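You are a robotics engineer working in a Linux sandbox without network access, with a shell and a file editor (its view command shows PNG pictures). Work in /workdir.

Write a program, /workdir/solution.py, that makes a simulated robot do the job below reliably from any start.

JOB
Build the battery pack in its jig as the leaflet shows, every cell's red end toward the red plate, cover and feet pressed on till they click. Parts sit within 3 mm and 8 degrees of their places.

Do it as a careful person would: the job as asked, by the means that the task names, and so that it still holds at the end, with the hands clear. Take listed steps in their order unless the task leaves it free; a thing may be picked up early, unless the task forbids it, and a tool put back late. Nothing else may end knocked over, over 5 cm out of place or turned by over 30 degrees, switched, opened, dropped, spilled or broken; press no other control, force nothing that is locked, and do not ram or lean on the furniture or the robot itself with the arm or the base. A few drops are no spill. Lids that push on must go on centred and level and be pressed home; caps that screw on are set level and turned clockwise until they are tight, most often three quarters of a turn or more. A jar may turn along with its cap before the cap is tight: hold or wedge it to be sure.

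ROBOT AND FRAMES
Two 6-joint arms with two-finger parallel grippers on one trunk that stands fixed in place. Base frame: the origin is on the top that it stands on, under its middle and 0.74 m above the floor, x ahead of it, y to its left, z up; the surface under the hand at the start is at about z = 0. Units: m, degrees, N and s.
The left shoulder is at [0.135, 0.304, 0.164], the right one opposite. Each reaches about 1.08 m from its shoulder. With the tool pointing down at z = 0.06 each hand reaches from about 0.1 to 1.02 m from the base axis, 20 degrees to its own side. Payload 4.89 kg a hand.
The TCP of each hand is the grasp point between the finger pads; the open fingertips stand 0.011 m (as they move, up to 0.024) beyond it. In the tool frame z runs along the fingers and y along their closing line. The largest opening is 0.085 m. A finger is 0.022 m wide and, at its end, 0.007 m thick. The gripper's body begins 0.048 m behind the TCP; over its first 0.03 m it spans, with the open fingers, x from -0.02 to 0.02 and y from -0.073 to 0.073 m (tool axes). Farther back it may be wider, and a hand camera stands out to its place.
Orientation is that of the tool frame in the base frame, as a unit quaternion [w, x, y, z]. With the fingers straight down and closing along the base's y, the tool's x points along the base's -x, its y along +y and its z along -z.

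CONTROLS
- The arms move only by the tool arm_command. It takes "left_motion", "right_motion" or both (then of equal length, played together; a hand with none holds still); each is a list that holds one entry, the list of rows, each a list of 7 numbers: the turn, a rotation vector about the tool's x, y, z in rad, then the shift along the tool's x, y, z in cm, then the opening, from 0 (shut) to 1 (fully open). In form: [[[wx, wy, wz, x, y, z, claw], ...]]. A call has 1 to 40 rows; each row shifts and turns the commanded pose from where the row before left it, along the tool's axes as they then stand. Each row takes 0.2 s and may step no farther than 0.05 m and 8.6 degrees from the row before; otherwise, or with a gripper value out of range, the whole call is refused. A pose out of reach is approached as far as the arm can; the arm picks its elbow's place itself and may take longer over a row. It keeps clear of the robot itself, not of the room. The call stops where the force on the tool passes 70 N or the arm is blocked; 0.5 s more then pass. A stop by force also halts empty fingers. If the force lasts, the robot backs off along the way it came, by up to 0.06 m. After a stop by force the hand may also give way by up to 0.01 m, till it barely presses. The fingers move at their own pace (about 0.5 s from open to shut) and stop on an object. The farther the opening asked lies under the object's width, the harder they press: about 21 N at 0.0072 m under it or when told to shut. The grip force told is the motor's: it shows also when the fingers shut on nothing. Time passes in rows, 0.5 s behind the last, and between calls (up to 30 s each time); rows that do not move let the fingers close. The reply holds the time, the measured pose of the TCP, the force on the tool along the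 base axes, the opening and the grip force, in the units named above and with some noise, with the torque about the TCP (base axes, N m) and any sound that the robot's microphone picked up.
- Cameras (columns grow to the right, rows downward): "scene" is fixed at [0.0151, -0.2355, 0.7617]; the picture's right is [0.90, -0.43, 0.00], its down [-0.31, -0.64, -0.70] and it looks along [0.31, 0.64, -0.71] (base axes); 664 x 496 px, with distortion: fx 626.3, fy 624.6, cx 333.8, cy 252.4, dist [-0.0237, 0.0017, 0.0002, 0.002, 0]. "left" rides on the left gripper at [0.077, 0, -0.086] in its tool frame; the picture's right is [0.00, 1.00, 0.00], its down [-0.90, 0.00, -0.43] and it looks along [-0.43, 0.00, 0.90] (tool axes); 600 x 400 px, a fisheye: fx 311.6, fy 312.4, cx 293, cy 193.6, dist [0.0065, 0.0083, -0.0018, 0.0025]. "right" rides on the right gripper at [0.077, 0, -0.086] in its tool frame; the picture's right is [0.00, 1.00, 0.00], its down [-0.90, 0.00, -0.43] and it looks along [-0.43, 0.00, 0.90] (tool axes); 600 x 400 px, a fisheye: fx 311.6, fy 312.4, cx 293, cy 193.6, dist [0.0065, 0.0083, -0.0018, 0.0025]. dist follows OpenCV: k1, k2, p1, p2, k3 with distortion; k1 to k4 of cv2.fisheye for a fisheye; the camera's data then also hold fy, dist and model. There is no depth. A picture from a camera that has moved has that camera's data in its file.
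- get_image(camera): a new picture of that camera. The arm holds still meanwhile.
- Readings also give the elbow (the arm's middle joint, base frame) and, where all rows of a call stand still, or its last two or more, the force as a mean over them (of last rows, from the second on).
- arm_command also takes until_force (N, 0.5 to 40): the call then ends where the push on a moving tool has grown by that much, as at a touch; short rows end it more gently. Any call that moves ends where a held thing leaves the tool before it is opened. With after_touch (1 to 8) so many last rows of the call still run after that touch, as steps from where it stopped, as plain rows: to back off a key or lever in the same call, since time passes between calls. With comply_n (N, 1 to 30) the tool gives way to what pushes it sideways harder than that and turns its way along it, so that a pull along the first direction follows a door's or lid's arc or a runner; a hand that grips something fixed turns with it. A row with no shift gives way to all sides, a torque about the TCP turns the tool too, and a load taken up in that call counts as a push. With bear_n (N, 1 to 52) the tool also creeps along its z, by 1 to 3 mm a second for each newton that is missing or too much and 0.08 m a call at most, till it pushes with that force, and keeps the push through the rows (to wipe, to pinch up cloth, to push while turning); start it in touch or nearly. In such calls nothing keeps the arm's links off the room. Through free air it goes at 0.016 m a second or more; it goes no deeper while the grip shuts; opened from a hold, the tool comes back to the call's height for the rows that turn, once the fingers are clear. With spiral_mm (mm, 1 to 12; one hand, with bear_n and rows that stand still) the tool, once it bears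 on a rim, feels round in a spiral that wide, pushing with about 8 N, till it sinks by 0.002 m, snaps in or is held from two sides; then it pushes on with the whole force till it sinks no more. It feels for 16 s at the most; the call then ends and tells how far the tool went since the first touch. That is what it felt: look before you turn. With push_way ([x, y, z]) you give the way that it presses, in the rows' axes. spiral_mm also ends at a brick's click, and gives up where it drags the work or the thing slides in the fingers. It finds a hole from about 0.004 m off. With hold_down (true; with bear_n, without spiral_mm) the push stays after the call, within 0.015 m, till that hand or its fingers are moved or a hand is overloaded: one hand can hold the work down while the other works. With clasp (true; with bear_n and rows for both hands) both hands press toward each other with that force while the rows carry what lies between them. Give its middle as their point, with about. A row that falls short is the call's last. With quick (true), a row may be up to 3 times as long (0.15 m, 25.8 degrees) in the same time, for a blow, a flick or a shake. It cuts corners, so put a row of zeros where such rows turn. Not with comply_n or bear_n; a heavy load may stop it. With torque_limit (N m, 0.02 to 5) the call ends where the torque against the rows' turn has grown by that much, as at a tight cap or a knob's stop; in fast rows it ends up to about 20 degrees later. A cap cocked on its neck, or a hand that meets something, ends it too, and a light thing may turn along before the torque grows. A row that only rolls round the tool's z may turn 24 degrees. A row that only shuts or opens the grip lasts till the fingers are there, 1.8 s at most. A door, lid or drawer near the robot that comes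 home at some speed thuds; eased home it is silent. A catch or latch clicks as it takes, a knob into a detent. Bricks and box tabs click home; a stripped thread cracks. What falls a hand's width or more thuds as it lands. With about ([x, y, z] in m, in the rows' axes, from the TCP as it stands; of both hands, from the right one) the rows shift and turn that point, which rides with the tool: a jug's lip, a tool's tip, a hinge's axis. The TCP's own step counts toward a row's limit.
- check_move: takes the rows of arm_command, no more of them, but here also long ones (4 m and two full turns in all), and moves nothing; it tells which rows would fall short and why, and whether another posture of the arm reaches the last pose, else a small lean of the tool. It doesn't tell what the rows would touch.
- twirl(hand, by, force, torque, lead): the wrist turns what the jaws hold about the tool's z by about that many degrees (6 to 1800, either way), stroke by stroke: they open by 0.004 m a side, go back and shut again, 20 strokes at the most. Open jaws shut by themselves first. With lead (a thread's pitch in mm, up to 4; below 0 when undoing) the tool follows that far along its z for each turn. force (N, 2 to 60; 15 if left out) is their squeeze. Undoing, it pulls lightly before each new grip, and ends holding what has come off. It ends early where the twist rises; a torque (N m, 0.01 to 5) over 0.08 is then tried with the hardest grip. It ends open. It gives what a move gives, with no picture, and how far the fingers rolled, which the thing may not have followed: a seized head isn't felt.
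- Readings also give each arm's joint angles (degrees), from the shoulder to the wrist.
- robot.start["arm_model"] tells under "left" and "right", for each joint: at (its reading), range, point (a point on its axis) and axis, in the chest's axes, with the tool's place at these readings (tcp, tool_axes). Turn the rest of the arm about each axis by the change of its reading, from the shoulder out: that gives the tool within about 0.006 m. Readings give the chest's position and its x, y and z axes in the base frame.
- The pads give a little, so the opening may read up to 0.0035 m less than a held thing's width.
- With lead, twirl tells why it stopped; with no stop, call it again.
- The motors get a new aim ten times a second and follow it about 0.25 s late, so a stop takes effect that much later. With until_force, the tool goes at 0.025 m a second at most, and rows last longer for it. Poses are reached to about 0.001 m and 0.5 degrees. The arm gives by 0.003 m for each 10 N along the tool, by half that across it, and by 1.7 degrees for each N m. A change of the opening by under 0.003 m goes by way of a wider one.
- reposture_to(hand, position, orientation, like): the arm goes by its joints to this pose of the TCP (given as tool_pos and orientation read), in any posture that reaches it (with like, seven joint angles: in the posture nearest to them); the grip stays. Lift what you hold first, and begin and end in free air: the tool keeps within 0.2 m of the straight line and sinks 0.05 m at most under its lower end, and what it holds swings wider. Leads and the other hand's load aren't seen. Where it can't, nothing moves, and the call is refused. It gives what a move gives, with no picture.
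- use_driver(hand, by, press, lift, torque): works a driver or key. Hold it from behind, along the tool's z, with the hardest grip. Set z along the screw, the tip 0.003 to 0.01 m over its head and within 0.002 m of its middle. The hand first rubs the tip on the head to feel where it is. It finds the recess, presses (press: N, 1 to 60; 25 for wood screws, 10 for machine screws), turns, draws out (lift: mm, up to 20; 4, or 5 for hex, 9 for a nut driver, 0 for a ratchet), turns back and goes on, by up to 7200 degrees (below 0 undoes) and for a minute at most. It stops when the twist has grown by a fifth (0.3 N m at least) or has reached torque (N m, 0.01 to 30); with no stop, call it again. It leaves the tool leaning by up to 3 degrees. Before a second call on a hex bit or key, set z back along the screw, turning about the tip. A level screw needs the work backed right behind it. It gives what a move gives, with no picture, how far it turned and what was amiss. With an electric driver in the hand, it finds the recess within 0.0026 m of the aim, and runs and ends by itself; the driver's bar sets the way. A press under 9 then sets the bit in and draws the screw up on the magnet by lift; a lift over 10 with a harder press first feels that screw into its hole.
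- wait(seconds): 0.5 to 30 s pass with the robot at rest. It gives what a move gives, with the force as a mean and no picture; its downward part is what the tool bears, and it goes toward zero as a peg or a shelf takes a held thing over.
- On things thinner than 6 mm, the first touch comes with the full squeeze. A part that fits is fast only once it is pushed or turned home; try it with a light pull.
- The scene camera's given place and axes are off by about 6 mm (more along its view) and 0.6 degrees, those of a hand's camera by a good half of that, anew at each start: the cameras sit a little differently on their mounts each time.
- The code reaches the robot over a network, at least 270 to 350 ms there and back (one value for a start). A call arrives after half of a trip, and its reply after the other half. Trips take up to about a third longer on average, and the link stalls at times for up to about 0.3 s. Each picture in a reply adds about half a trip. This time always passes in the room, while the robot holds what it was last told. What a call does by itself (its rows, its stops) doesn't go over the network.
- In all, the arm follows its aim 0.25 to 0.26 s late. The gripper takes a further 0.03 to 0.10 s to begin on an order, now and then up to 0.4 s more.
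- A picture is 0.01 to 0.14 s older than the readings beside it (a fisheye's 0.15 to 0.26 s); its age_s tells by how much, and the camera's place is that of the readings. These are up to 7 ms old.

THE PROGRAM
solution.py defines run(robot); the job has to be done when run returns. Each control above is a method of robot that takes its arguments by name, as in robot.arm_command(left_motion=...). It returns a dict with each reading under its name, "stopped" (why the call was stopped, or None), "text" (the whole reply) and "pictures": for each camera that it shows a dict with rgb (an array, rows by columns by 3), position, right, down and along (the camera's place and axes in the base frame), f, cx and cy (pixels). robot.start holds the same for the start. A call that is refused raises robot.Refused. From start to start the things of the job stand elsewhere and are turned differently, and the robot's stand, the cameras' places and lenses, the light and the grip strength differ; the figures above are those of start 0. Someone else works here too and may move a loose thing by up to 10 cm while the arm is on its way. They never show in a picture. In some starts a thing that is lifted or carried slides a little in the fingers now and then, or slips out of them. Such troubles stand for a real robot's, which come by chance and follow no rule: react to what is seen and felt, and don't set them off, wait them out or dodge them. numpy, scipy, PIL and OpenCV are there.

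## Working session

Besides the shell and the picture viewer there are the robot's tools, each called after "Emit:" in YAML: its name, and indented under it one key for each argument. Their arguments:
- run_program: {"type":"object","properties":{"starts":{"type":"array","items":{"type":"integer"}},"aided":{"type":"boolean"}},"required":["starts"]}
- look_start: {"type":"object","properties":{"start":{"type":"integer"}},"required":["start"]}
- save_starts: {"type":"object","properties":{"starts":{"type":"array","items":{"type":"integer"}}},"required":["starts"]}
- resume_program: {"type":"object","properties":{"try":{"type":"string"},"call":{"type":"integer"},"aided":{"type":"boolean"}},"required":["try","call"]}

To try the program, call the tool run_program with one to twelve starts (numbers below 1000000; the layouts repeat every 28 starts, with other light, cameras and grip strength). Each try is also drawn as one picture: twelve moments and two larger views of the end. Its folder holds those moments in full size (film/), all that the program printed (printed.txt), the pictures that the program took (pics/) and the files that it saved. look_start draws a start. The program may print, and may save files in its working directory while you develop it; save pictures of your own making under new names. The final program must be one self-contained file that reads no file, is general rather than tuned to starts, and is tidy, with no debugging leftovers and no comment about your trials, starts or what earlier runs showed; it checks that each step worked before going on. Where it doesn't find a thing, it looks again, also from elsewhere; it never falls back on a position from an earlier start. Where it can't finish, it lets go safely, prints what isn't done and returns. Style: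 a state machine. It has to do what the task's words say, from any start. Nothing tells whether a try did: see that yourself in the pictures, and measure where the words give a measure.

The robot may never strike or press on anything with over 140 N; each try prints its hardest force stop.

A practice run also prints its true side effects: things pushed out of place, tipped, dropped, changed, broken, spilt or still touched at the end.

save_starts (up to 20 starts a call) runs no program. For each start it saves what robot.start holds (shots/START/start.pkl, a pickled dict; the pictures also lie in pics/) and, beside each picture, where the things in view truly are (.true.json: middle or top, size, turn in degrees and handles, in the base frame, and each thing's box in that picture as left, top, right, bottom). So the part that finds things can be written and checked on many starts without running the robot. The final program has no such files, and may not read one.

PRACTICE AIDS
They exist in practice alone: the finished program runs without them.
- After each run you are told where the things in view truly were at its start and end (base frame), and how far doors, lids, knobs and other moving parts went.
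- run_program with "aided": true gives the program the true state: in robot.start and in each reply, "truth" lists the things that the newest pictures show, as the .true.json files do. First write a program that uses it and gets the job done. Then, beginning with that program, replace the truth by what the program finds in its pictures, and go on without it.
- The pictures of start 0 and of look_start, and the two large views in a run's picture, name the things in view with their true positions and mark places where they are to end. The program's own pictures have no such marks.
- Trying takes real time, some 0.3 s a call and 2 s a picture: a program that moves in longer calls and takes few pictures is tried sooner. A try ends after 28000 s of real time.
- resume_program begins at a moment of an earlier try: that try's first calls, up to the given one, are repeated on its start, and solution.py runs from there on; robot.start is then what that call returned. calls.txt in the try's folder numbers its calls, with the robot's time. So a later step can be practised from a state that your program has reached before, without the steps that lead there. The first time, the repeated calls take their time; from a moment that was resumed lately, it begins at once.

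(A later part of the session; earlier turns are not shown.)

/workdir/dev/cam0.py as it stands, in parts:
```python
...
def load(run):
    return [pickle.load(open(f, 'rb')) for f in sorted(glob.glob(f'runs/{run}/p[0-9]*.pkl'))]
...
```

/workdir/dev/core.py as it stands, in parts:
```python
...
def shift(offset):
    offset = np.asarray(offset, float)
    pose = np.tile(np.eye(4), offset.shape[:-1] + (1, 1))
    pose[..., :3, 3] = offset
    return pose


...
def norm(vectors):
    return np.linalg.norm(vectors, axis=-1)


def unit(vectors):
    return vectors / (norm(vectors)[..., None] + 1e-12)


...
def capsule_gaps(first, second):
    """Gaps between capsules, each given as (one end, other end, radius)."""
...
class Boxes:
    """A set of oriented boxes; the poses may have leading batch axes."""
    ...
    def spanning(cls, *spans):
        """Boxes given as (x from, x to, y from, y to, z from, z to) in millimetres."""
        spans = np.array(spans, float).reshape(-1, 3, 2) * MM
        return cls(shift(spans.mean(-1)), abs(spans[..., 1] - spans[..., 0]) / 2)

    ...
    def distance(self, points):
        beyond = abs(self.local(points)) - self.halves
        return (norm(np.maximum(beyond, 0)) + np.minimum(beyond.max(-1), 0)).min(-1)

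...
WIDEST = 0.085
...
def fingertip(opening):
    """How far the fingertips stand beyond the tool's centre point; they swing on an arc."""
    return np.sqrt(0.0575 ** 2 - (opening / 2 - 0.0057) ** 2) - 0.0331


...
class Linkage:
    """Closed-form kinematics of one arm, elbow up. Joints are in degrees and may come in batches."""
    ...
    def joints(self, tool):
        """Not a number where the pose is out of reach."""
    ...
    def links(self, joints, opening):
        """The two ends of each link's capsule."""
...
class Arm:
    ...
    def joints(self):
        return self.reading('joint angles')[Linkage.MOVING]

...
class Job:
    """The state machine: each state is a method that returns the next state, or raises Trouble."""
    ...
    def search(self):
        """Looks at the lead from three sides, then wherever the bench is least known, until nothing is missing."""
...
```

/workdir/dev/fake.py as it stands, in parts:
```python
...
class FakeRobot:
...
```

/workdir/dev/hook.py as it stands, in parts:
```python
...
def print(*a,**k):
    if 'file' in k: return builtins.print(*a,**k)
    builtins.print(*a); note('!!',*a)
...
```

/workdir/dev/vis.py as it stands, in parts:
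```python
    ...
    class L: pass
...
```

```bash
cd /workdir && cat src/g_job.py
```

```text
# ---------------------------------------------------------------- the job

class State(Enum):
    FIND_JIG = auto()
    CALIBRATE = auto()
    SEARCH = auto()
    PLAN = auto()
    APPROACH = auto()
    GRASP = auto()
    CARRY = auto()
    HAND_OVER = auto()
    SET_DOWN = auto()
    INSERT = auto()
    PRESS = auto()
    CHECK = auto()
    RECOVER = auto()
    FINISH = auto()
    DONE = auto()


# Where to try next, in millimetres across and along a part, when it lands on the rim of its seat.
FEELERS = ((0, 0), (0, 0), (0.8, 0), (-0.8, 0), (0, 1), (0, -1), (1.4, 0.8), (-1.4, -0.8), (1.4, -0.8), (-1.4, 0.8))
MOST_SETBACKS = 8
MOST_LOOKS = 20


class Job:
    """The state machine: each state is a method that returns the next state, or raises Trouble."""

    def __init__(self, robot):
        self.link = Link(robot)
        self.arms = [Arm(self.link, side) for side in ('left', 'right')]
        self.planner, self.bench = Planner(self.arms), Bench()
        self.calibrated = False
        self.pictures = []      # taken since anything on the bench was last moved
        self.lead = None        # where the part that is looked for was last
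        self.part = None
        self.hold = None        # how the part is, or is about to be, held
        self.goals = []         # what the part is being carried to: the next hold, the seat or (None) the bench
        self.setbacks = 0       # since the last part was seated
        self.clicks = 0         # heard until then

    def run(self, state=State.FIND_JIG):
        while state is not State.DONE:
            state = self.step(state)

    def step(self, state):
        try:
            return getattr(self, state.name.lower())()
        except Trouble as trouble:
            print(f'{state.name}: {trouble}')
            self.setbacks += 1
            return State.RECOVER if self.setbacks < MOST_SETBACKS else State.FINISH

    @property
    def seat(self):
        return next((seat for seat in self.bench.seats if seat.part is None), None)

    # -- moving and looking

    def move(self, arm, joints, onward=()):
        """Takes the arm to the joints through free air, if it could also go on through onward. Tells whether it went."""
        for poses in islice(self.planner.routes(arm, joints), 4):
            if arm.reaches([*poses, *onward]):
                arm.follow(poses)
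                return True
        return False

    def park(self, arm):
        if abs(arm.joints - PARKED[arm.side]).max() > 5 and not self.move(arm, np.array(PARKED[arm.side], float)):
            raise Trouble(f'the {arm.side} arm finds no way aside')

    def travel(self, arm, pose, *onward):
        """Moves the tool to the pose, with the other arm out of the way. What proves out of reach is remembered."""
        if self.planner.other(arm).load is None:
            self.park(self.planner.other(arm))
        self.arm = arm
        went = self.move(arm, arm.linkage.joints(pose), onward)
        if not went:
            self.planner.mishaps[arm].append(onward[0] if onward else pose)
        return went

    def rise(self, arm):
        """Lifts the hand and its load, gently at first, until they are clear of all that is on the bench."""
        hand = hand_boxes(max(arm.opening, arm.width))
        lowest = (hand if arm.load is None else hand + arm.load).at(arm.aim).corners()[:, 2].min()
        if lowest < CLEAR_HEIGHT:
            heights = np.cumsum(np.minimum(np.arange(3, 20), 10) * MM)
            arm.follow(raised(arm.aim, np.unique(heights.clip(0, CLEAR_HEIGHT - lowest))), rest=0)

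    def look(self, target, distance, arms=None, unlike=()):
        """A picture of the target, if one can be had."""
        for arm in arms or (self.arm, self.planner.other(self.arm)):
            for pose in self.planner.viewpoints(arm, target, distance, unlike):
                arm.opening = WIDEST
                if self.travel(arm, pose):
                    return [arm.picture()]
        return []

    # -- gripping and pressing

    def holding(self, hold):
        return -3.5 * MM < hold.arm.width - hold.pinch.width * MM < 1.5 * MM

    def confirm(self, hold):
        if not self.holding(hold):
            raise Trouble(f'the {self.part.kind.name} is not between the fingers')

    def take(self, hold, pose):
        """Brings the open fingers round the part at the pose, and shuts them."""
        arm, tool = hold.arm, pose @ hold.grip
        arm.slide(tool @ shift(-0.015 * Z), step=0.01, rest=1)
        goal = tool
        if arm.feel(tool, 6, 0.005):
            short = -(inverse(tool) @ arm.pose)[2, 3]
            if short > 2 * MM:
                self.planner.mishaps[arm].append(tool)
                raise Trouble('the fingers met something')
            goal = tool @ shift(-(short + MM) * Z)
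        arm.settle(goal, goal, (1, 0.5, 1, 1, 1, 1))
        # The fingers centre and square the part; it keeps its place only in the plane of the pads.
        hold.grip = hold.grip @ twist(untwist(inverse(tool) @ arm.pose) * (1, 0, 1, 0, 1, 0))
        arm.set_opening(0)
        if not self.holding(hold):
            self.planner.mishaps[arm].append(tool)
        self.confirm(hold)
        arm.load = self.part.kind.box.at(inverse(hold.grip))

    def let_go(self):
        hold, self.hold = self.hold, None
        hold.arm.load = None
        hold.arm.set_opening(max(hold.arm.width, hold.pinch.width * MM) + 4 * MM)
        self.rise(hold.arm)

    def push(self, point, force):
        """Presses on the point with the shut fingertips. Returns how far over it they stopped."""
        things = self.bench.things(but=self.part)
        for arm in (self.arm, self.planner.other(self.arm)):
            for touch in self.planner.touches(arm, point, things):
                arm.opening = 0
                if self.travel(arm, raised(touch, max(CLEAR_HEIGHT - point[2], 0.015)), touch):
                    arm.slide(raised(touch, 0.013), step=0.006, rest=0)
                    arm.feel(raised(touch, -0.006), force, 0.002)
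                    height = difference(arm.pose, touch)[2]
                    arm.aim = arm.pose
                    self.rise(arm)
                    return height
        raise Trouble(f'the {self.seat.name} cannot be reached to press it')

    # -- states

    def find_jig(self):
        """Finds the jig in the first pictures or, failing that, in a sweep over the bench."""
        first = [arm.first_picture for arm in self.arms]
        sweep = (picture for y in (0.2, 0.4, 0, 0.3, -0.2) for picture in self.look(np.array([0.3, y, 0]), 0.33))
        for picture in chain([] if self.setbacks else first, sweep):
            jig, score = spot_jig(picture)
            jig, marks, _ = max((adjust(jig @ turn(Z, yaw), [picture], 5 * MM) for yaw in ALONG), key=lambda way: way[1])
            if score > 0.3 and marks >= 3:
                self.bench.jig = jig
                self.planner.furnish(jig)
                return State.CALIBRATE
        raise Trouble('the jig was not found')

    def calibrate(self):
        """Measures on the shell's marks how each camera sits, and makes the two arms agree about the jig."""
        jigs, self.pictures = [], []
        for arm in self.arms:
            jig, pictures = self.bench.jig, []
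            for *place, distance in ((0, 0.08, 0.18), (0.03, 0, 0.22), (0, -0.08, 0.18), (-0.02, 0.04, 0.17), (0.02, -0.05, 0.2)):
                pictures += self.look(carry(jig, (*place, 0)), distance, [arm], pictures)
            for reach in (8 * MM, 3 * MM):
                jig, marks, miss = adjust(jig, pictures, reach, [arm.camera])
            note('calibrated', arm.side, len(pictures), marks, round(miss, 2), (untwist(arm.camera.mount) * 1000).round(1), (untwist(jig) * 1000).round(1))
            if marks < 15 or miss > 0.7:
                raise Trouble(f'the {arm.side} camera does not see the marks in the shell well enough')
            grid = sheet(jig, *BENCH, 0, 0.01)
            arm.camera.grey *= np.median(np.vstack([picture.colours(grid)[picture.shows(grid)] for picture in pictures]), 0)
            jigs.append(jig)
            self.pictures += pictures
        self.bench.jig = nudge(jigs[0], difference(jigs[1], jigs[0]) / 2)
        self.planner.furnish(self.bench.jig)
        for arm, jig in zip(self.arms, jigs):
            arm.camera.stand = self.bench.jig @ inverse(jig)
            arm.aim = arm.camera.stand @ arm.aim
        self.calibrated = True
        return State.SEARCH

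    def search(self):
        """Looks at the lead from three sides, then wherever the bench is least known, until nothing is missing."""
        bench, lead = self.bench, self.lead
        grid = sheet(bench.jig, *BENCH, 0.01, 0.02)
        likely = (self.planner.room.distance(grid) > 0) * (1 if lead is None else np.exp(-norm(grid - lead) / 0.15))
        tried = np.zeros(grid.shape[:2])
        for looks in range(1, MOST_LOOKS + 1):
            views = tried + sum(picture.shows(grid) & (norm(grid - picture.eye) < 0.36) for picture in self.pictures)
            need = cv2.GaussianBlur(0.4 ** views * likely, (0, 0), 3, borderType=cv2.BORDER_CONSTANT)
            need += sum(np.exp(-norm(grid - hint) / 0.02) for hint in bench.hints) * 0.2 ** tried
            near = lead is not None and looks <= 3
            target = lead if near else grid[np.unravel_index(need.argmax(), need.shape)]
            tried += norm(grid - target) < 0.05
            self.pictures += self.look(target, 0.2 if near else 0.26, unlike=self.pictures[-2 if near else -1:])
            if looks >= (6 if lead is None else 3) and self.pictures:
                bench.survey(self.pictures)
                if not any(map(bench.missing, KINDS)):
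                    break
        note('searched', looks, [(kind.name, bench.missing(kind)) for kind in KINDS if bench.missing(kind)])
        self.pictures, self.lead, bench.hints = [], None, []
        return State.PLAN

    def plan(self):
        """Chooses the next part and its way: straight to the seat, from hand to hand, or first to a better place."""
        seat, bench, planner = self.seat, self.bench, self.planner
        if seat is None:
            return State.FINISH
        kind, targets = seat.kind, bench.jig @ seat.pose @ seat.kind.symmetries
        self.part = bench.occupant(seat)
        if not seat.pressed and (self.part or kind in bench.upset and bench.missing(kind)):
            self.part = self.part or Part(kind, bench.jig @ seat.pose)
            return State.PRESS
        waiting = [bench.occupant(other) for other in bench.seats if other is not seat and other.part is None]
        parts = [part for part in bench.loose(kind) if part not in waiting]
        if not parts:
            bench.upset.add(kind)
            raise Trouble(f'the {seat.name} was not found')
        for group in ([part for part in parts if part.fallen], [part for part in parts if not part.fallen]):
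            ways = [(hold, part) for part in group for hold in planner.carries(part, targets, bench.things(but=part), kind.drop)]
            if ways:
                self.hold, self.part = min(ways, key=lambda way: way[0].cost + 1.5 * (way[0].arm is not self.arm))
                self.goals = [seat]
                return State.APPROACH
            for self.part in group:
                if holds := self.roundabout(self.part, targets):
                    self.hold, *self.goals = holds
                    return State.APPROACH
        raise Trouble(f'there is no way to take the {kind.name} to its seat')

    def roundabout(self, part, targets):
        """A first hold and the goals that follow it, for a part that no hand can take straight to its seat."""
        kind, planner, things = part.kind, self.planner, self.bench.things(but=part)
        if holds := planner.relay(part, targets, things):
            return [*holds, self.seat]
        for places in self.bench.clearings(part):
            for hold in planner.carries(part, places, things, LONGEST_DROP)[:12]:
                there = Part(kind, hold.target)
                if planner.carries(there, targets, things, kind.drop) or planner.relay(there, targets, things) \
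                        or there.pose[2, 2] < 0.5 and planner.carries(there, self.bench.clearings(there)[0], things, LONGEST_DROP):
                    return [hold, None]
        return []

    def approach(self):
        """Hovers over the part and makes sure that it is still there."""
        hold, part = self.hold, self.part
        arm, pick = hold.arm, part.pose @ hold.grip
        arm.opening = hold.pinch.opening
        note(self.seat.name, arm.side, 'pinch', part.kind.pinches.index(hold.pinch), 'cost %.1f drop %.1f' % (hold.cost, hold.drop * 1000), [type(g).__name__ for g in self.goals])
        if not self.travel(arm, pick @ shift(-HOVER * Z), pick, raised(pick, 0.035)):
            return State.PLAN
        match = fit(part.kind, part.pose, [arm.picture()], part.kind.sliding, self.bench.things(but=part))
        note('  hover', (difference(match.pose, part.pose) * 1000).round(1)[[0, 1, 5]], round(match.seen, 2), round(match.found, 2), true_near(self, match.pose))
        moved = Part(part.kind, match.pose).apart(part)
        if match.found < 0.5 or moved > 3.5 * MM:
            raise Trouble(f'the {part.kind.name} is not where it was seen')
        part.pose = match.pose
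        return State.GRASP

    def grasp(self):
        self.seat.pressed = False
        self.take(self.hold, self.part.pose)
        self.rise(self.hold.arm)
        self.confirm(self.hold)
        return State.CARRY

    def carry(self):
        """Takes the part over its next goal."""
        hold, goal = self.hold, self.goals[0]
        place = hold.target @ hold.grip
        above = raised(place, max(CLEAR_HEIGHT - self.part.kind.underside(hold.target), 0))
        if not self.travel(hold.arm, above, place):
            raise Trouble(f'the {hold.arm.side} arm cannot take the {self.part.kind.name} there')
        self.confirm(hold)
        return State.SET_DOWN if goal is None else State.INSERT if goal is self.seat else State.HAND_OVER

    def hand_over(self):
        giver, taker = self.hold, self.goals[0]
        pose = giver.arm.pose @ inverse(giver.grip)
        taker.arm.opening = taker.pinch.opening
        if not self.travel(taker.arm, pose @ taker.grip @ shift(-1.5 * HOVER * Z), pose @ taker.grip):
            raise Trouble(f'the {taker.arm.side} hand cannot reach the other')
        self.confirm(giver)
        idle = taker
        try:
            self.take(taker, pose)
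            self.hold, self.goals, idle = taker, self.goals[1:], giver
        finally:
            idle.arm.load = None
            idle.arm.set_opening(idle.pinch.opening)
            idle.arm.slide(idle.arm.aim @ shift(-1.5 * HOVER * Z), step=0.006)
        self.confirm(taker)
        return State.CARRY

    def set_down(self):
        """Stands the part on the bench, to be found and taken anew."""
        hold = self.hold
        place = raised(hold.target @ hold.grip, hold.drop)
        hold.arm.slide(raised(place, 0.01), step=0.01)
        hold.arm.feel(place if hold.drop else raised(place, -2 * MM), 3, 0.002)
        self.let_go()
        self.bench.forget(self.part)
        self.lead, self.part = hold.target[:3, 3], None
        self.setbacks += 1
        return State.SEARCH

    def insert(self):
        """Looks once more at the shell and at the part in the fingers, then feels the part into its seat."""
        hold, seat = self.hold, self.seat
        arm, kind = hold.arm, seat.kind
        picture, held = arm.picture(), arm.pose @ inverse(hold.grip)
        match = fit(kind, held, [picture], looseness(arm.pose, (2, 0.3, 1.5), (0.3, 5, 0.5)))
        slid = difference(match.pose, held)
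        if match.found > 0.6 and (norm(slid[:3]) > 3.5 * MM or norm(slid[3:]) > np.radians(6)):
            hold.grip = inverse(match.pose) @ arm.pose
        jig, marks, _ = adjust(self.bench.jig, [picture], 2 * MM)
        target = shift(0.7 * (marks >= 3) * difference(jig @ seat.pose, hold.target)[:3]) @ hold.target
        note('  w', arm.width, 'in hand', (untwist(inverse(arm.pose) @ match.pose @ inverse(held) @ arm.pose) * 1000).round(1), round(match.seen, 2), round(match.found, 2), 'jig', marks, (difference(target, hold.target)[:2] * 1000).round(1), true_near(self, held))
        place = target @ hold.grip
        height = seat.rim + 1.5 * MM - kind.underside(target)
        arm.slide(raised(place, height), step=0.01)
        arm.settle(raised(place, height), target, np.maximum(kind.slack, (0.5, 0.5, 0, 0, 0, 0)))
        for across, along in FEELERS:
            aside = shift(target[:3, :2] @ (across * MM, along * MM)) @ place
            arm.slide(raised(aside, height), step=0.002, rest=0)
            arm.feel(raised(aside, hold.drop or -3 * MM), 8, 0.001)
            self.confirm(hold)
            height = difference(arm.pose, place)[2] + 1.5 * MM
            note('  feel', round(hold.drop * 1000, 1), (difference(arm.pose, place)[:3] * 1000).round(1), 'clicks', self.link.clicks)
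            if height < hold.drop + 3 * MM:
                break
        if height > hold.drop + 4.5 * MM:
            raise Trouble(f'the {seat.name} does not go in')
        if kind is CELL:
            arm.settle(raised(place, hold.drop), target, kind.slack)
        self.part.pose = target
        self.let_go()
        return State.PRESS

    def press(self):
        """Presses the part home, at its ends too if it stands proud, and tells by touch that it is there."""
        seat, kind = self.seat, self.seat.kind
        seat.pressed = True
        middle, *ends = carry(self.bench.jig @ seat.pose, np.array([(0, 0, 1), (0, -0.55, 1), (0, 0.55, 1)]) * kind.half)
        force = 20 if kind.snaps else 6
        height = self.push(middle, force)
        for firmer in (1.5, 2):
            note('  press %.1f' % (height * 1000), 'clicks', self.link.clicks)
            if height > 1.5 * MM or kind.snaps and height > -2.5 * MM and self.link.clicks == self.clicks:
                for end in ends if kind is not FOOT else ():
                    self.push(end, firmer * max(force, 9))
                height = self.push(middle, firmer * force)
        if abs(height) > 2.2 * MM:
            raise Trouble(f'the {seat.name} ' + ('stands proud' if height > 0 else 'is not in its seat'))
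        if kind.snaps and self.link.clicks == self.clicks:
            print(f'the {seat.name} is down, but no click was heard')
        return State.CHECK

    def check(self):
        """Looks at the seated part; a black one does not stand out, and the touch has to do."""
        seat, kind, arm = self.seat, self.seat.kind, self.arm
        pose, pictures = self.bench.jig @ seat.pose, []
        while kind.patches[0].colour != 'black':
            if pictures:
                pictures += self.look(pose[:3, 3], 0.17, unlike=pictures) or pictures[-1:]
            else:
                arm.opening = 0.03
                arm.slide(raised(arm.aim, 0.015))
                pictures = [arm.picture()]
            match = fit(kind, pose, pictures, looseness(pose, (1, 1, 1), (2, 2, 2)), self.bench.things(but=self.part))
            score = match.found * np.mean([tint(kind, match.pose, picture) for picture in pictures])
            note('  seated', (difference(match.pose, pose) * 1000).round(1), round(match.seen, 2), round(match.found, 2), round(score, 2), true_near(self, pose, 0.008))
            if score > 0.55 and norm(difference(match.pose, pose)[:3]) < 2.5 * MM:
                break
            if len(pictures) == 3:
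                raise Trouble(f'the {seat.name} does not look right in its seat')
        self.bench.fill(seat, self.part)
        self.part, self.setbacks, self.clicks = None, 0, self.link.clicks
        return State.PLAN

    def recover(self):
        """Sets down what is still held, or else withdraws and looks for the part anew."""
        if not self.calibrated:
            return State.FIND_JIG
        hold, part = self.hold, self.part
        for arm in self.arms:
            arm.aim = arm.pose
        if part is not None:
            self.lead = part.pose[:3, 3]
        if hold and hold.arm.load is not None and self.holding(hold):
            self.rise(hold.arm)
            places = np.concatenate(self.bench.clearings(part))
            ways = self.planner.placings(hold.arm, hold.pinch, hold.grip[None], 0, part, places, self.bench.things(but=part), LONGEST_DROP)
            if way := min(ways, key=lambda way: way.cost + 5 * (way.target[2, 2] < 0.5), default=None):
                self.hold, self.goals = way, [None]
                return State.CARRY
        self.stand_down()
        if part is not None:
            self.bench.forget(part)
        self.part = None
        return State.SEARCH

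    def stand_down(self):
        """Lowers a held part until it rests on something, lets go, and lifts both hands clear."""
        if self.hold:
            arm = self.hold.arm
            if arm.load is not None:
                self.lead = (arm.pose @ inverse(self.hold.grip))[:3, 3] * (1, 1, 0) + 0.01 * Z
                if self.holding(self.hold):
                    arm.feel(raised(arm.aim, -arm.load.at(arm.aim).corners()[:, 2].min()), 4, 0.004)
            self.let_go()
        for arm in self.arms:
            self.rise(arm)

    def finish(self):
        for step in (self.stand_down, *(partial(self.park, arm) for arm in self.arms)):
            try:
                step()
            except Trouble as trouble:
                print(f'FINISH: {trouble}')
        undone = [seat.name for seat in self.bench.seats if seat.part is None]
        print(f'Not done: {", ".join(undone)}.' if undone else 'The battery pack is built.')
        return State.DONE


def run(robot):
    Job(robot).run()
```

```bash
cd /workdir && cat dev/hook.py dev/snap.py dev/build.py dev/sub.py dev/x.py dev/u4.py dev/z1.py dev/fake.py dev/vis.py
```

```text
# ---- dev hook
import time, sys, builtins, traceback
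np.set_printoptions(suppress=True, linewidth=200)
_out=open('out.txt','w')
def note(*a): builtins.print(*a,file=_out,flush=True)
def print(*a,**k):
    if 'file' in k: return builtins.print(*a,**k)
    builtins.print(*a); note('!!',*a)
class Spy:
    def __init__(s, robot): s.r=robot; s.start=robot.start; s.Refused=robot.Refused; s.n=0; s.log=open('log.txt','w'); s.truth=robot.start.get('truth')
    def __getattr__(s, name):
        def f(**kw):
            s.n+=1
            rep=getattr(s.r,name)(**kw)
            if 'truth' in rep: s.truth=rep['truth']
            opt={k:(v if 'motion' not in k else len(v[0])) for k,v in kw.items()}
            h='left' if 'left_motion' in kw else 'right'
            if f'{h}_tool_pos' in rep:
                extra=[l for l in rep['text'].split('\n') if not l.startswith(('left','right','time','chest'))]
                print(s.n,name,opt,'t',rep['time'],'pos',rep[h+'_tool_pos'],'F',rep[h+'_contact_force'],'w',rep[h+'_gripper_width'],rep[h+'_gripper_force'],rep['stopped'],extra,file=s.log,flush=True)
            else: print(s.n,name,opt,rep['text'][:200].replace('\n',' ') if name!='get_image' else '',file=s.log,flush=True)
            return rep
        return f
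_picture=Arm.picture
def _pic(self):
    p=_picture(self); os.makedirs('pk',exist_ok=True)
    d=dict(p.data); d['rgb']=cv2.imencode('.png',d['rgb'])[1]
    pickle.dump(dict(data=d,side=self.side,pose=self.pose,width=self.width,mount=self.camera.mount,stand=self.camera.stand,grey=self.camera.grey,truth=self.link.robot.truth),open(f'pk/{self.link.robot.n}.pkl','wb'))
    return p
Arm.picture=_pic
_step=Job.step
def _st(self,state):
    spy=self.link.robot
    print('==',spy.n,state.name,self.seat and self.seat.name,'cpu %.0f'%time.process_time(),file=spy.log,flush=True)
    os.makedirs('snap',exist_ok=True)
    Packer(open(f'snap/{spy.n}_{state.name}.pkl','wb')).dump((self,state.name,self.link.clicks,{k:v for k,v in self.link.readings.items() if k!='pictures'}))
    if state.name in globals().get('STOP',()): return State.DONE
    if 'meddle' in globals():
        state=meddle(self,state) or state
    return _step(self,state)
Job.step=_st
def true_near(job,pose,reach=0.02):
    T=[t for t in (job.link.robot.truth or []) if norm(np.array(t['centre'])-pose[:3,3])<reach and 'shell' not in t['name']]
    return [(t['name'][:8],(np.array(t['centre'])*1000-pose[:3,3]*1000).round().astype(int).tolist(),t['tilt'],t['yaw']) for t in T]
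def run(robot):
    spy=Spy(robot); res=globals().get('RESUME')
    if res:
        link=Link(spy); job,state,link.clicks,_=unpack(res,link); state=State[state]
        spy.n=int(os.path.basename(res).split('_')[0])
    else: job,state=Job(spy),State.FIND_JIG
    job.run(state)
import pickle, os, io
class Packer(pickle.Pickler):
    def persistent_id(s,o):
        if isinstance(o,type) and globals().get(o.__name__) is o and o.__module__==Job.__module__: return ('class',o.__name__)
        if isinstance(o,Kind): return ('kind',KINDS.index(o))
        if isinstance(o,Pinch): return next(('pinch',i,k.pinches.index(o)) for i,k in enumerate(KINDS) if o in k.pinches)
        if isinstance(o,Link): return ('link',)
        if isinstance(o,Picture): return ('none',)
class Unpacker(pickle.Unpickler):
    def persistent_load(s,p):
        return globals()[p[1]] if p[0]=='class' else KINDS[p[1]] if p[0]=='kind' else KINDS[p[1]].pinches[p[2]] if p[0]=='pinch' else s.link if p[0]=='link' else None
def unpack(path,link=None):
    u=Unpacker(open(path,'rb')); u.link=link; job,state,clicks,readings=u.load(); job.pictures=[]; return job,state,clicks,readings
import sys,glob
parts=sorted(glob.glob('/workdir/src/[a-z]_*.py'))
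src=''.join(open(p).read() for p in parts)
open('/workdir/dev/core.py','w').write(src)
out=src+''.join('\n\n'+open(p).read() for p in sys.argv[1:])
open('/workdir/solution.py','w').write(out.rstrip()+'\n')
import glob
def sub(k,a,b):
    p=glob.glob(f'/workdir/src/{k}_*.py')[0] if len(k)==1 else k
    s=open(p).read(); assert s.count(a)>=1,(p,a); open(p,'w').write(s.replace(a,b))
def between(k,a,b,new):
    """replace from the start of a up to (not including) b"""
    p=glob.glob(f'/workdir/src/{k}_*.py')[0]
    s=open(p).read(); i=s.index(a); j=s.index(b,i+1) if b else len(s); open(p,'w').write(s[:i]+new+s[j:])
def run(robot):
    spy=Spy(robot); job=Job(spy); P=job.planner; J=shift([0.24,0.22,0]); P.furnish(J); L,R=job.arms; rng=np.random.default_rng(0)
    job.park(L); base=L.linkage.base; res=[]
    start=shift([0.26,0.44,0.12])@turn(Z,157)@turn(Y,0)@DOWN
    for azim in (157,-23):
        R.opening=0.047
        if not job.travel(R,shift([0.27,0.42,0.12])@turn(Z,azim)@DOWN): note('no',azim); continue
        for k in range(130):
            R.opening=rng.choice([0.047,0.047,0.017])
            lean=rng.uniform(0,50)*(-1 if azim>90 else 1); yw=azim+rng.uniform(-25,45); ang=np.radians(rng.uniform(-15,35))
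            out=np.array([np.cos(ang),np.sin(ang),0]); tip=base*(1,1,0)+out*0.165+Z*rng.uniform(0.012,0.022)
            T=shift(tip)@turn(Z,yw)@turn(Y,lean)@DOWN@shift(-fingertip(R.opening)*Z)
            poses=[raised(T,0.04)]+[shift(-out*0.002*i)@T for i in range(39)]
            if np.isnan(R.linkage.joints(T)).any(): continue
            text=job.link.call('check_move',right_motion=[R.rows(poses)])['text']
            res.append((np.array(poses),R.opening,text))
    note(res[0][2]); note(res[1][2]); pickle.dump((res,L.joints),open('probe.pkl','wb'))
from fake import *
for n in map(int,sys.argv[1:]) if sys.argv[1:] else range(28):
    job=Job(FakeRobot(n)); J,parts=world(n); job.planner.furnish(J); b=job.bench; b.jig=J; b.parts=parts; o=[]; t0=time.time()
    b.bare=np.ones(sheet(J,*BENCH,0,b.CELL_SIZE).shape[:2])
    for seat in b.seats:
        try: job.plan()
        except Trouble as t: o.append(seat.name+':NONE'); b.fill(seat,b.loose(seat.kind)[0]); continue
        h=job.hold; pk=job.part.pose@h.grip; pl=h.target@h.grip; job.arm=h.arm
        o.append(f"{h.arm.side[0]}{seat.kind.pinches.index(h.pinch) or ''}:{np.degrees(np.arccos(-pk[2,2].clip(-1,1))):.0f}/{np.degrees(np.arccos(-pl[2,2].clip(-1,1))):.0f}d{h.drop*1000:.0f}c{h.cost:.0f}"+('' if job.goals==[seat] else 'ROUND%d'%len(job.goals)))
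        b.fill(seat,job.part)
    print(n,*o,f'{time.time()-t0:.0f}s',flush=True)
from fake import *
def terms(P,arm,joints,opening):
    linkage, guards, other = arm.linkage, Linkage.GUARDS, P.other(arm)
    spare=linkage.travel_left(joints); a,b=linkage.links(joints,opening); i,j=Linkage.OWN_PAIRS
    own=capsule_gaps((a[i],b[i],guards[i]),(a[j],b[j],guards[j]))
    bt=capsule_gaps((a[:,None],b[:,None],guards[:,None]),(*other.linkage.links(PARKED[other.side],WIDEST),guards))
    pts=a[:,None]+(b-a)[:,None]*np.linspace(0,1,4)[:,None]
    room=P.room.distance(pts).min(-1)-Linkage.RADII-0.004; trunk=(TRUNK.distance(pts).min(-1)-Linkage.RADII)[5:]
    bench=(pts[...,2].min(-1)-Linkage.RADII)[2:11]-0.03
    T={'travel':spare,f'own{i[own.argmin()]},{j[own.argmin()]}':own.min(),f'between{np.unravel_index(bt.argmin(),bt.shape)}':bt.min(),f'room{room.argmin()}':room.min(),f'trunk{trunk.argmin()+5}':trunk.min(),'bench':bench.min()}
    k=min(T,key=T.get); return f"{k.replace('np.int64','')}={T[k]*1000:.0f}"
def explain(job,part,top=3):
    P=job.planner; things=job.bench.things(but=part)
    for arm in job.arms:
        for k,pinch in enumerate(part.kind.pinches):
            grips,costs=pinch.grips(part.kind.half); tools=part.pose@grips
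            st=np.stack([tools,tools@shift(-HOVER*Z),raised(tools,max(CLEAR_HEIGHT-part.kind.underside(part.pose),0.02))])
            J=arm.linkage.joints(st); room=P.margin(arm,J,pinch.opening); gap=hand_boxes(pinch.opening).at(tools).gap(things)
            slant=np.degrees(np.arccos(-tools[:,2,2].clip(-1,1))); ok=(gap>MM)&(slant<56)
            o=[]
            for g in [g for g in np.argsort(-room.min(0)) if ok[g]][:top]:
                s=room[:,g].argmin(); o.append(f'slant {slant[g]:.0f} st{s} '+(terms(P,arm,J[s,g],pinch.opening) if not np.isnan(J[s,g]).any() else 'nan'))
            print('  ',arm.side,k,int(ok.sum()),'|'.join(o))
if __name__=='__main__':
  for a in sys.argv[1:]:
    n,name=a.split(':'); n=int(n)
    job=Job(FakeRobot(n)); J,parts=world(n); job.planner.furnish(J); b=job.bench; b.jig=J; b.parts=parts
    part=[p for p in parts if p.kind.name.startswith(name)][0]; print(a,part.pose[:3,3],yaw(part.pose).round())
    explain(job,part)
    for t in (J@[s for s in b.seats if s.kind is part.kind][0].pose@part.kind.symmetries)[:1]:
        print(' at seat'); b.parts=[]; explain(job,Part(part.kind,raised(t,0.008)),1)
from vis import *
class FakeRobot:
    Refused=ValueError
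    def __init__(s,n): s.start=pickle.load(open(f'/workdir/shots/{n}/start.pkl','rb'))
def truth(n):
    T={}
    for f in glob.glob(f'/workdir/shots/{n}/pics/*.true.json'):
        for t in json.load(open(f))['things']: T[(t['name'],tuple(t['centre']))]=t
    return list(T.values())
def part_of(t):
    n=t['name']; y=t['yaw']
    if 'contact plate' in n: k=PLATES[n.split()[0]]
    elif 'thermal fuse' in n: k=FUSE; y+=90
    elif 'protection' in n: k=BOARD; y+=90
    elif 'lithium cell' in n: k=CELL; y+=90
    elif n=='pack cover': k=COVER; y+=90
    elif n=='pack foot': k=FOOT
    else: return None
    return Part(k,shift([*t['centre'][:2],k.stands*MM+k.half[2]])@turn(Z,y))
def world(n):
    return shift([0.2396,0.42 if n%28 in(12,15,16,20,22) else 0.22,0]),[p for p in map(part_of,truth(n)) if p]
def describe(t):
    pk=t.part.pose@t.grip; pl=t.target@t.grip
    return f"{t.arm.side[0]}{'E' if t.pinch.cost else ''}{np.degrees(np.arccos(-pk[2,2].clip(-1,1))):.0f}/{np.degrees(np.arccos(-pl[2,2].clip(-1,1))):.0f}d{t.drop*1000:.0f}c{t.cost:.0f}"
import sys,pickle,glob,json,time; sys.path.insert(0,'/workdir/dev')
from core import *
import core
exec(open('/workdir/dev/snap.py').read())
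core.note=print; core.true_near=lambda *a:''
def save(name, rgb): cv2.imwrite(f'/workdir/view/{name}.png', np.ascontiguousarray(rgb[..., ::-1]))
def show(pic,k=1): return cv2.resize((255*np.clip(pic.rgb/pic.camera.grey*0.55,0,1)**0.75).astype(np.uint8),None,fx=k,fy=k,interpolation=cv2.INTER_CUBIC)
def draw(im,pic,kind,pose,k=1,col=(255,0,255)):
    for p in kind.figure(pose,pic.eye):
        for u in pic.pixels(p.outline(pose,pic.eye)[0]): cv2.circle(im,tuple(np.int32((u+0.5)*k)),1 if k>2 else 0,col,-1)
def crop(pic,kind,poses,size=300,txt=''):
    c=pic.pixels(poses[0][:3,3]); r=max(kind.half.max()*1.25,0.016)/pic.pixel_size(poses[0][:3,3]); k=size/2/r
    M=np.array([[k,0,size/2-k*c[0]],[0,k,size/2-k*c[1]]]); im=cv2.warpAffine(show(pic),M,(size,size),flags=cv2.INTER_CUBIC)
    for pose,col in zip(poses,[(255,0,255),(0,255,0),(255,255,0)]):
        for p in kind.figure(pose,pic.eye):
            for u in pic.pixels(p.outline(pose,pic.eye)[0]): cv2.circle(im,tuple(np.int32(np.rint(M@[*u,1]))),1,col,-1)
    cv2.putText(im,txt,(2,14),0,0.45,(255,255,0)); return im
def tile(ims,n=6,name='a'):
    ims=list(ims); ims+=[ims[0]*0]*(-len(ims)%n); save(name,np.vstack([np.hstack(ims[i:i+n]) for i in range(0,len(ims),n)]))
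def yaw(T): return np.degrees(np.arctan2(T[1,0],T[0,0]))
def pose_of(st,h):
    T=shift(st[h+'_tool_pos']); T[:3,:3]=Rotation.from_quat(np.roll(st[h+'_orientation'],-1)).as_matrix(); return T
np.set_printoptions(suppress=True, linewidth=200)
def rundir(r):
    a,_,b=str(r).partition('_'); return glob.glob(f'/workdir/runs/{int(a):03d}_start{b or "*"}')[0]
def loadpic(r,n,mount=None):
    d=pickle.load(open(f'{rundir(r)}/pk/{n}.pkl','rb')); d['data']['rgb']=cv2.imdecode(d['data']['rgb'],1)
    c=Camera(d['data']); c.grey=d['grey']; c.stand=d.get('stand',np.eye(4)); c.mount=d['mount'] if mount is None else mount
    p=Picture(d['data'],c,hand_boxes(d['width']).at(d['pose'])); p.tool=d['pose']; p.truth=d['truth']; p.side=d['side']; p.n=n; p.width=d['width']; return p
def picnums(r): return sorted(int(f.split('/')[-1][:-4]) for f in glob.glob(rundir(r)+'/pk/*.pkl'))
def zoom(p,pt,r=0.028,size=300,txt=''):
    c=p.pixels(np.array(pt)); k=size/2/(r/p.pixel_size(np.array(pt)))
    M=np.array([[k,0,size/2-k*c[0]],[0,k,size/2-k*c[1]]]); im=cv2.warpAffine(show(p),M,(size,size),flags=cv2.INTER_CUBIC); cv2.putText(im,txt,(2,14),0,0.45,(255,255,0)); return im
def marks(r,state):
    return [(int(l.split()[1]),' '.join(l.split()[3:])) for l in open(rundir(r)+'/log.txt') if l.startswith('==') and l.split()[2]==state]

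def loadjob(r,name):
    class L: pass
    l=L(); job,state,l.clicks,l.readings=unpack(f'{rundir(r)}/snap/{name}.pkl',l); return job
```

```bash
cd /workdir/dev && cat > p1.py <<'EOF'
from fake import *
import re
res,LJ=pickle.load(open('/workdir/runs/021_start14/probe.pkl','rb'))
job=Job(FakeRobot(14)); L,R=job.arms
print(len(res)); print(res[0][2]); print(res[5][2])
la,lb=L.linkage.links(LJ,WIDEST)
rows=[]
for poses,op,text in res:
    m=re.search(r'fall short: row ([\d, ]+)',text)
    bad=[int(v) for v in re.findall(r'\d+',m.group(1))] if m else []
    first=min(bad) if bad else None
    why=re.search(r'\(row \d+: ([^;.)]*)',text)
    rows.append((first,why and why.group(1)))
import collections
print(collections.Counter(rows).most_common(60))
EOF
python3 p1.py
```

```text
184
right hand would fall short: row 27, 28, 29, 30, 31, 32, 33, 34, 35, 36, 37, 38, 39, 40 (row 27: the arm would meet the robot's body; short by 0.003 m and 0.0 degrees; no clear posture reaches the last pose from here)
right hand would fall short: row 25, 26, 27, 28, 29, 30, 31, 32, 33, 34, 35, 36, 37, 38, 39, 40 (row 25: the arm would meet the other arm; short by 0.003 m and 0.0 degrees; no clear posture reaches the last pose from here)
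[((33, "the arm would meet the robot's body"), 8), ((29, "the arm would meet the robot's body"), 8), ((36, "the arm would meet the robot's body"), 8), ((27, "the arm would meet the robot's body"), 7), ((26, "the arm would meet the robot's body"), 7), ((21, "the arm would meet the robot's body"), 6), ((35, "the arm would meet the robot's body"), 6), ((31, "the arm would meet the robot's body"), 5), ((34, "the arm would meet the robot's body"), 5), ((24, 'the arm would meet the other arm'), 5), ((1, 'joint 3 at its end (1 is at the shoulder'), 4), ((16, "the arm would meet the robot's body"), 4), ((18, "the arm would meet the robot's body"), 4), ((20, 'the arm would meet the other arm'), 4), ((38, "the arm would meet the robot's body"), 4), ((30, "the arm would meet the robot's body"), 4), ((23, "the arm would meet the robot's body"), 4), ((24, "the arm would meet the robot's body"), 4), ((1, 'the arm would meet the other arm'), 4), ((28, "the arm would meet the robot's body"), 3), ((25, 'the arm would meet the other arm'), 3), ((22, "the arm would meet the robot's body"), 3), ((21, 'the arm would meet the other arm'), 3), ((17, "the arm would meet the robot's body"), 3), ((29, 'the arm would meet the other arm'), 3), ((28, 'the arm would meet the other arm'), 3), ((26, 'the arm would meet the other arm'), 3), ((23, 'the arm would meet the other arm'), 3), ((37, "the arm would meet the robot's body"), 3), ((18, 'the arm would meet the other arm'), 3), ((9, 'the arm would meet the other arm'), 3), ((17, 'the arm would meet the other arm'), 3), ((13, "the arm would meet the robot's body"), 2), ((19, "the arm would meet the robot's body"), 2), ((12, "the arm would meet the robot's body"), 2), ((14, "the arm would meet the robot's body"), 2), ((22, 'the arm would meet the other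 arm'), 2), ((9, "the arm would meet the robot's body"), 2), ((30, 'the arm would meet the other arm'), 2), ((32, 'the arm would meet the other arm'), 2), ((11, "the arm would meet the robot's body"), 2), ((13, 'the arm would meet the other arm'), 2), ((25, "the arm would meet the robot's body"), 2), ((8, "the arm would meet the robot's body"), 2), ((10, 'the arm would meet the other arm'), 2), ((5, 'the arm would meet the other arm'), 2), ((2, 'the arm would meet the other arm'), 2), ((35, 'the arm would meet the other arm'), 1), ((31, 'the arm would meet the other arm'), 1), ((40, "the arm would meet the robot's body"), 1), ((20, "the arm would meet the robot's body"), 1), ((10, "the arm would meet the robot's body"), 1), ((16, 'the arm would meet the other arm'), 1), ((6, 'the arm would meet the other arm'), 1), ((15, "the arm would meet the robot's body"), 1), ((36, 'the arm would meet the other arm'), 1), ((15, 'the arm would meet the other arm'), 1), ((32, "the arm would meet the robot's body"), 1), ((14, 'the arm would meet the other arm'), 1), ((33, 'the arm would meet the other arm'), 1)]
```

```bash
cd /workdir/dev && cat > p1.py <<'EOF'
from fake import *
import re
res,LJ=pickle.load(open('/workdir/runs/021_start14/probe.pkl','rb'))
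job=Job(FakeRobot(14)); L,R=job.arms
print(LJ, L.linkage.base)
la,lb=L.linkage.links(LJ,WIDEST); G=Linkage.GUARDS
out=[]
for poses,op,text in res:
    m=re.search(r'fall short: row ([\d, ]+)',text)
    if not m: continue
    first=min(int(v) for v in re.findall(r'\d+',m.group(1)))
    why=re.search(r'\(row \d+: ([^;.)]*)',text).group(1)
    if first<=2 or 'joint' in why: continue
    short=float(re.search(r'short by ([\d.]+)',text).group(1))
    T=poses[first-1]
    d=poses[first-1][:3,3]-poses[first-2][:3,3]; T=shift(-unit(d)*short)@T
    a,b=R.linkage.links(R.linkage.joints(T),op)
    g=capsule_gaps((a[:,None],b[:,None],G[:,None]),(la,lb,G))
    i,j=np.unravel_index(g.argmin(),g.shape)
    tip=T@[0,0,fingertip(op),1]
    out.append(('body' if 'body' in why else 'arm',i,j,g.min()*1000,op,np.degrees(np.arccos(-T[2,2])),norm((tip[:3]-L.linkage.base)[:2])*1000,tip[2]*1000, np.degrees(np.arctan2(*(tip[:3]-L.linkage.base)[1::-1]))))
for o in sorted(out,key=lambda o:(o[0],o[1],o[2],o[5]))[::2]: print(o[0],o[1],o[2],'gap %.0f op %.3f slant %.0f r %.0f z %.0f ang %.0f'%o[3:])
EOF
python3 p1.py
```

```text
[ 29.9 -14.8  49.5  34.7  90.   29.9] [0.0599 0.4201 0.164 ]
arm 9 1 gap 1 op 0.047 slant 1 r 134 z 21 ang 11
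arm 9 1 gap 2 op 0.017 slant 2 r 132 z 20 ang 13
arm 9 1 gap 1 op 0.047 slant 3 r 129 z 16 ang -11
arm 9 1 gap 0 op 0.047 slant 4 r 127 z 14 ang 5
arm 9 1 gap 1 op 0.047 slant 5 r 125 z 18 ang 6
arm 9 1 gap 1 op 0.017 slant 7 r 122 z 15 ang 11
arm 9 1 gap 3 op 0.017 slant 10 r 120 z 22 ang 15
arm 9 1 gap -2 op 0.047 slant 11 r 111 z 20 ang -11
arm 10 1 gap -3 op 0.047 slant 0 r 137 z 16 ang 6
arm 10 1 gap 7 op 0.017 slant 6 r 164 z 14 ang -14
arm 10 1 gap 1 op 0.017 slant 6 r 164 z 20 ang -6
arm 10 1 gap 4 op 0.047 slant 8 r 162 z 21 ang -14
arm 10 1 gap 1 op 0.047 slant 10 r 156 z 17 ang 9
arm 10 1 gap 3 op 0.017 slant 10 r 152 z 20 ang 2
arm 10 1 gap 2 op 0.047 slant 10 r 153 z 14 ang 10
arm 10 1 gap 3 op 0.047 slant 13 r 140 z 18 ang -13
arm 10 1 gap -1 op 0.017 slant 15 r 141 z 19 ang 3
arm 10 1 gap -2 op 0.047 slant 16 r 139 z 20 ang -1
arm 10 1 gap -0 op 0.017 slant 18 r 133 z 14 ang -14
arm 10 1 gap 3 op 0.047 slant 19 r 126 z 19 ang 14
arm 10 1 gap -0 op 0.017 slant 20 r 130 z 21 ang -5
arm 10 1 gap -1 op 0.047 slant 21 r 126 z 17 ang 3
arm 10 1 gap 5 op 0.047 slant 23 r 124 z 13 ang -13
arm 10 1 gap -1 op 0.047 slant 27 r 113 z 18 ang -11
arm 12 0 gap -0 op 0.017 slant 10 r 117 z 13 ang 11
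arm 14 0 gap -4 op 0.047 slant 26 r 115 z 17 ang -4
arm 14 0 gap -8 op 0.047 slant 29 r 108 z 15 ang -11
arm 15 0 gap 5 op 0.017 slant 13 r 116 z 21 ang 7
arm 16 0 gap 2 op 0.047 slant 23 r 122 z 16 ang -14
body 11 0 gap 18 op 0.017 slant 2 r 156 z 12 ang 24
body 11 0 gap 7 op 0.047 slant 7 r 157 z 16 ang 27
body 11 0 gap 8 op 0.047 slant 12 r 150 z 19 ang 22
body 11 0 gap 18 op 0.017 slant 14 r 148 z 20 ang 19
body 11 0 gap 6 op 0.047 slant 17 r 139 z 17 ang 26
body 11 0 gap -1 op 0.047 slant 24 r 130 z 13 ang 13
body 11 0 gap 4 op 0.047 slant 38 r 131 z 16 ang 19
body 12 0 gap 14 op 0.017 slant 7 r 144 z 18 ang 22
body 12 0 gap -8 op 0.047 slant 11 r 119 z 18 ang -1
body 12 0 gap 2 op 0.017 slant 13 r 118 z 20 ang -14
body 12 0 gap -1 op 0.017 slant 15 r 115 z 18 ang 3
body 12 0 gap 5 op 0.047 slant 16 r 141 z 16 ang 19
body 12 0 gap 8 op 0.047 slant 24 r 140 z 21 ang 25
body 12 0 gap 9 op 0.017 slant 25 r 131 z 15 ang 19
body 12 0 gap 12 op 0.017 slant 33 r 132 z 15 ang 28
body 12 0 gap 13 op 0.017 slant 36 r 135 z 17 ang 28
body 12 0 gap 4 op 0.047 slant 41 r 146 z 12 ang 28
body 12 0 gap 13 op 0.017 slant 48 r 136 z 21 ang 34
body 12 0 gap 4 op 0.047 slant 49 r 135 z 20 ang 33
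body 13 0 gap 9 op 0.017 slant 16 r 121 z 17 ang -5
body 13 0 gap 0 op 0.047 slant 29 r 107 z 15 ang -8
body 13 0 gap -0 op 0.047 slant 32 r 105 z 14 ang -11
body 13 0 gap 1 op 0.047 slant 49 r 104 z 20 ang -15
body 14 0 gap 4 op 0.047 slant 27 r 126 z 19 ang 21
body 14 0 gap 4 op 0.047 slant 28 r 127 z 19 ang 23
body 14 0 gap -8 op 0.047 slant 30 r 112 z 20 ang -3
body 14 0 gap 11 op 0.017 slant 32 r 124 z 15 ang 16
body 14 0 gap -1 op 0.047 slant 33 r 102 z 14 ang 4
body 14 0 gap 6 op 0.047 slant 33 r 129 z 20 ang 14
body 14 0 gap 5 op 0.047 slant 34 r 130 z 20 ang 31
body 14 0 gap -8 op 0.017 slant 37 r 102 z 20 ang -4
body 14 0 gap -10 op 0.047 slant 38 r 107 z 21 ang -10
body 14 0 gap -6 op 0.047 slant 39 r 98 z 16 ang -9
body 14 0 gap 9 op 0.017 slant 40 r 120 z 18 ang 22
body 14 0 gap -10 op 0.047 slant 42 r 104 z 20 ang -3
body 14 0 gap -6 op 0.047 slant 43 r 116 z 14 ang 4
body 14 0 gap -17 op 0.047 slant 47 r 102 z 14 ang -6
body 14 0 gap 4 op 0.017 slant 49 r 116 z 12 ang 27
body 15 0 gap 4 op 0.047 slant 16 r 121 z 19 ang 15
body 15 0 gap -2 op 0.017 slant 18 r 106 z 20 ang -4
body 15 0 gap 1 op 0.047 slant 20 r 106 z 18 ang 7
body 15 0 gap -5 op 0.047 slant 21 r 116 z 19 ang -9
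body 15 0 gap 2 op 0.047 slant 21 r 121 z 13 ang 14
body 15 0 gap -7 op 0.017 slant 22 r 103 z 14 ang 0
body 15 0 gap -9 op 0.047 slant 24 r 100 z 14 ang -2
body 15 0 gap 4 op 0.047 slant 26 r 126 z 19 ang 17
body 15 0 gap 2 op 0.047 slant 29 r 119 z 20 ang 19
body 15 0 gap -12 op 0.017 slant 29 r 98 z 19 ang -6
body 15 0 gap 2 op 0.047 slant 36 r 117 z 20 ang 10
body 15 0 gap 3 op 0.017 slant 39 r 111 z 21 ang 6
body 15 0 gap 3 op 0.017 slant 40 r 114 z 16 ang 3
body 15 0 gap -8 op 0.017 slant 41 r 100 z 18 ang -11
body 15 0 gap -12 op 0.017 slant 42 r 97 z 14 ang -7
body 15 0 gap 7 op 0.047 slant 43 r 133 z 20 ang 20
body 15 0 gap -13 op 0.047 slant 45 r 106 z 18 ang -5
body 15 0 gap -3 op 0.047 slant 48 r 106 z 18 ang 6
body 16 0 gap 0 op 0.047 slant 34 r 103 z 19 ang -9
body 16 0 gap 2 op 0.047 slant 38 r 113 z 17 ang -8
```

```bash
cd /workdir/dev && cat > p2.py <<'EOF'
from fake import *
import re
res,LJ=pickle.load(open('/workdir/runs/021_start14/probe.pkl','rb'))
job=Job(FakeRobot(14)); L,R=job.arms
D=[]
for poses,op,text in res:
    m=re.search(r'fall short: row ([\d, ]+)',text)
    if not m: continue
    first=min(int(v) for v in re.findall(r'\d+',m.group(1)))
    why=re.search(r'\(row \d+: ([^;.)]*)',text).group(1)
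    if first<=2 or 'body' not in why: continue
    short=float(re.search(r'short by ([\d.]+)',text).group(1))
    T=poses[first-1]
    d=poses[first-1][:3,3]-poses[first-2][:3,3]; T=shift(-unit(d)*short)@T
    D.append((T,op))
print(len(D))
def pts(T,op):
    a,b=R.linkage.links(R.linkage.joints(T),op); a,b=a[9:],b[9:]
    return a[:,None]+(b-a)[:,None]*np.linspace(0,1,9)[:,None]
for fixed in (None,0.047,0.085,0.017,0):
  P=np.array([pts(T,fixed if fixed is not None else op) for T,op in D])
  for shape in('box','cyl'):
    def gaps(v):
        rad=np.array([0.05,0.025,v[3],v[3],v[4],v[4],v[4],v[4]])
        if shape=='box': d=Boxes.spanning((-300,v[0]*1000,-900,v[1]*1000,-100,v[2]*1000)).distance(P)
        else:
            q=np.stack([norm(P[...,:2]-[0.06,v[1]])-v[0],P[...,2]-v[2]],-1); d=norm(np.maximum(q,0))+np.minimum(q.max(-1),0)
        return (d.min(-1)-rad).min(-1)*1000
    best=min((least_squares(gaps,[0.15 if shape=='box' else 0.09,y,z,0.03,0.01],loss='soft_l1') for y in((0.48,0.52,0.6) if shape=='box' else (0.42,)) for z in (0.005,0.02,0.05)),key=lambda r:r.cost)
    print(fixed,shape,(best.x*1000).round(),gaps(best.x).std().round(1))
EOF
python3 p2.py
```

```text
117
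None box [200. 599.  20.  29.  -2.] 3.3
None cyl [130. 447.  69.  -2. -26.] 3.1
0.047 box [184. 492.  27.  14.  -8.] 3.8
0.047 cyl [ 79. 441.  70.  44.  24.] 2.8
0.085 box [180. 520.  33.  30.  -5.] 4.0
0.085 cyl [135. 429.  61. -29. -26.] 3.2
0.017 box [215. 526. -95.  30. 111.] 3.3
0.017 cyl [133. 435.  66.  -1. -34.] 3.0
0 box [214. 556.   6.  34.  11.] 3.3
0 cyl [138. 441.  64.  -1. -36.] 3.3
```

```bash
cd /workdir/dev && cat > p3.py <<'EOF'
exec(open('p2.py').read().split('def pts')[0])
T=np.array([d[0] for d in D]); op=np.array([d[1] for d in D])
# keep-out: generic hand (spheres at +-y offset) against box or cylinder
def hand(v):
    # fingertip spheres at y=+-(k*op/2+c), z=zt ; knuckle spheres
    out=[]
    for s in(-1,1):
        for zz,yy,r in((v[0],v[1],0.0),(v[2],v[3],v[4])):
            loc=np.stack([0*op,s*(v[5]*op/2+yy),0*op+zz],-1)
            out.append((np.einsum('nij,nj->ni',T[:,:3,:3],loc)+T[:,:3,3],r))
    return out
rng=np.random.default_rng(0)
for shape in('box','cyl','sph'):
    def gaps(v):
        g=[]
        for P,r in hand(v[4:]):
            if shape=='box': d=Boxes.spanning((-300,v[0]*1000,-900,v[1]*1000,-100,v[2]*1000)).distance(P)-v[3]
            elif shape=='sph': d=norm(P-v[:3])-v[3]
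            else:
                q=np.stack([norm(P[...,:2]-v[:2])-v[3],P[...,2]-v[2]],-1); d=norm(np.maximum(q,0))+np.minimum(q.max(-1),0)
            g.append(d-r)
        return np.min(g,0)*1000
    x0={'box':[0.15,0.5,0.03,0.01],'cyl':[0.06,0.42,0.05,0.1],'sph':[0.06,0.42,0.02,0.1]}[shape]+[0,0.005,-0.04,0.015,0.01,1]
    best=min((least_squares(gaps,x0+rng.normal(size=10)*0.01,loss='soft_l1',max_nfev=100) for k in range(25)),key=lambda r:r.cost)
    print(shape,(best.x*1000).round(),gaps(best.x).std().round(1))
EOF
python3 p3.py
```

```text
117
box [ 207.  532.   61.  -45.   26.   -8.   21.   58.    3. 1023.] 2.8
cyl [106. 429.  72.  70.   4.  26. -32.  41.   6.  16.] 2.4
sph [112. 429.  69.  74.  12.  26. -28.  42.  -6.  62.] 1.8
```

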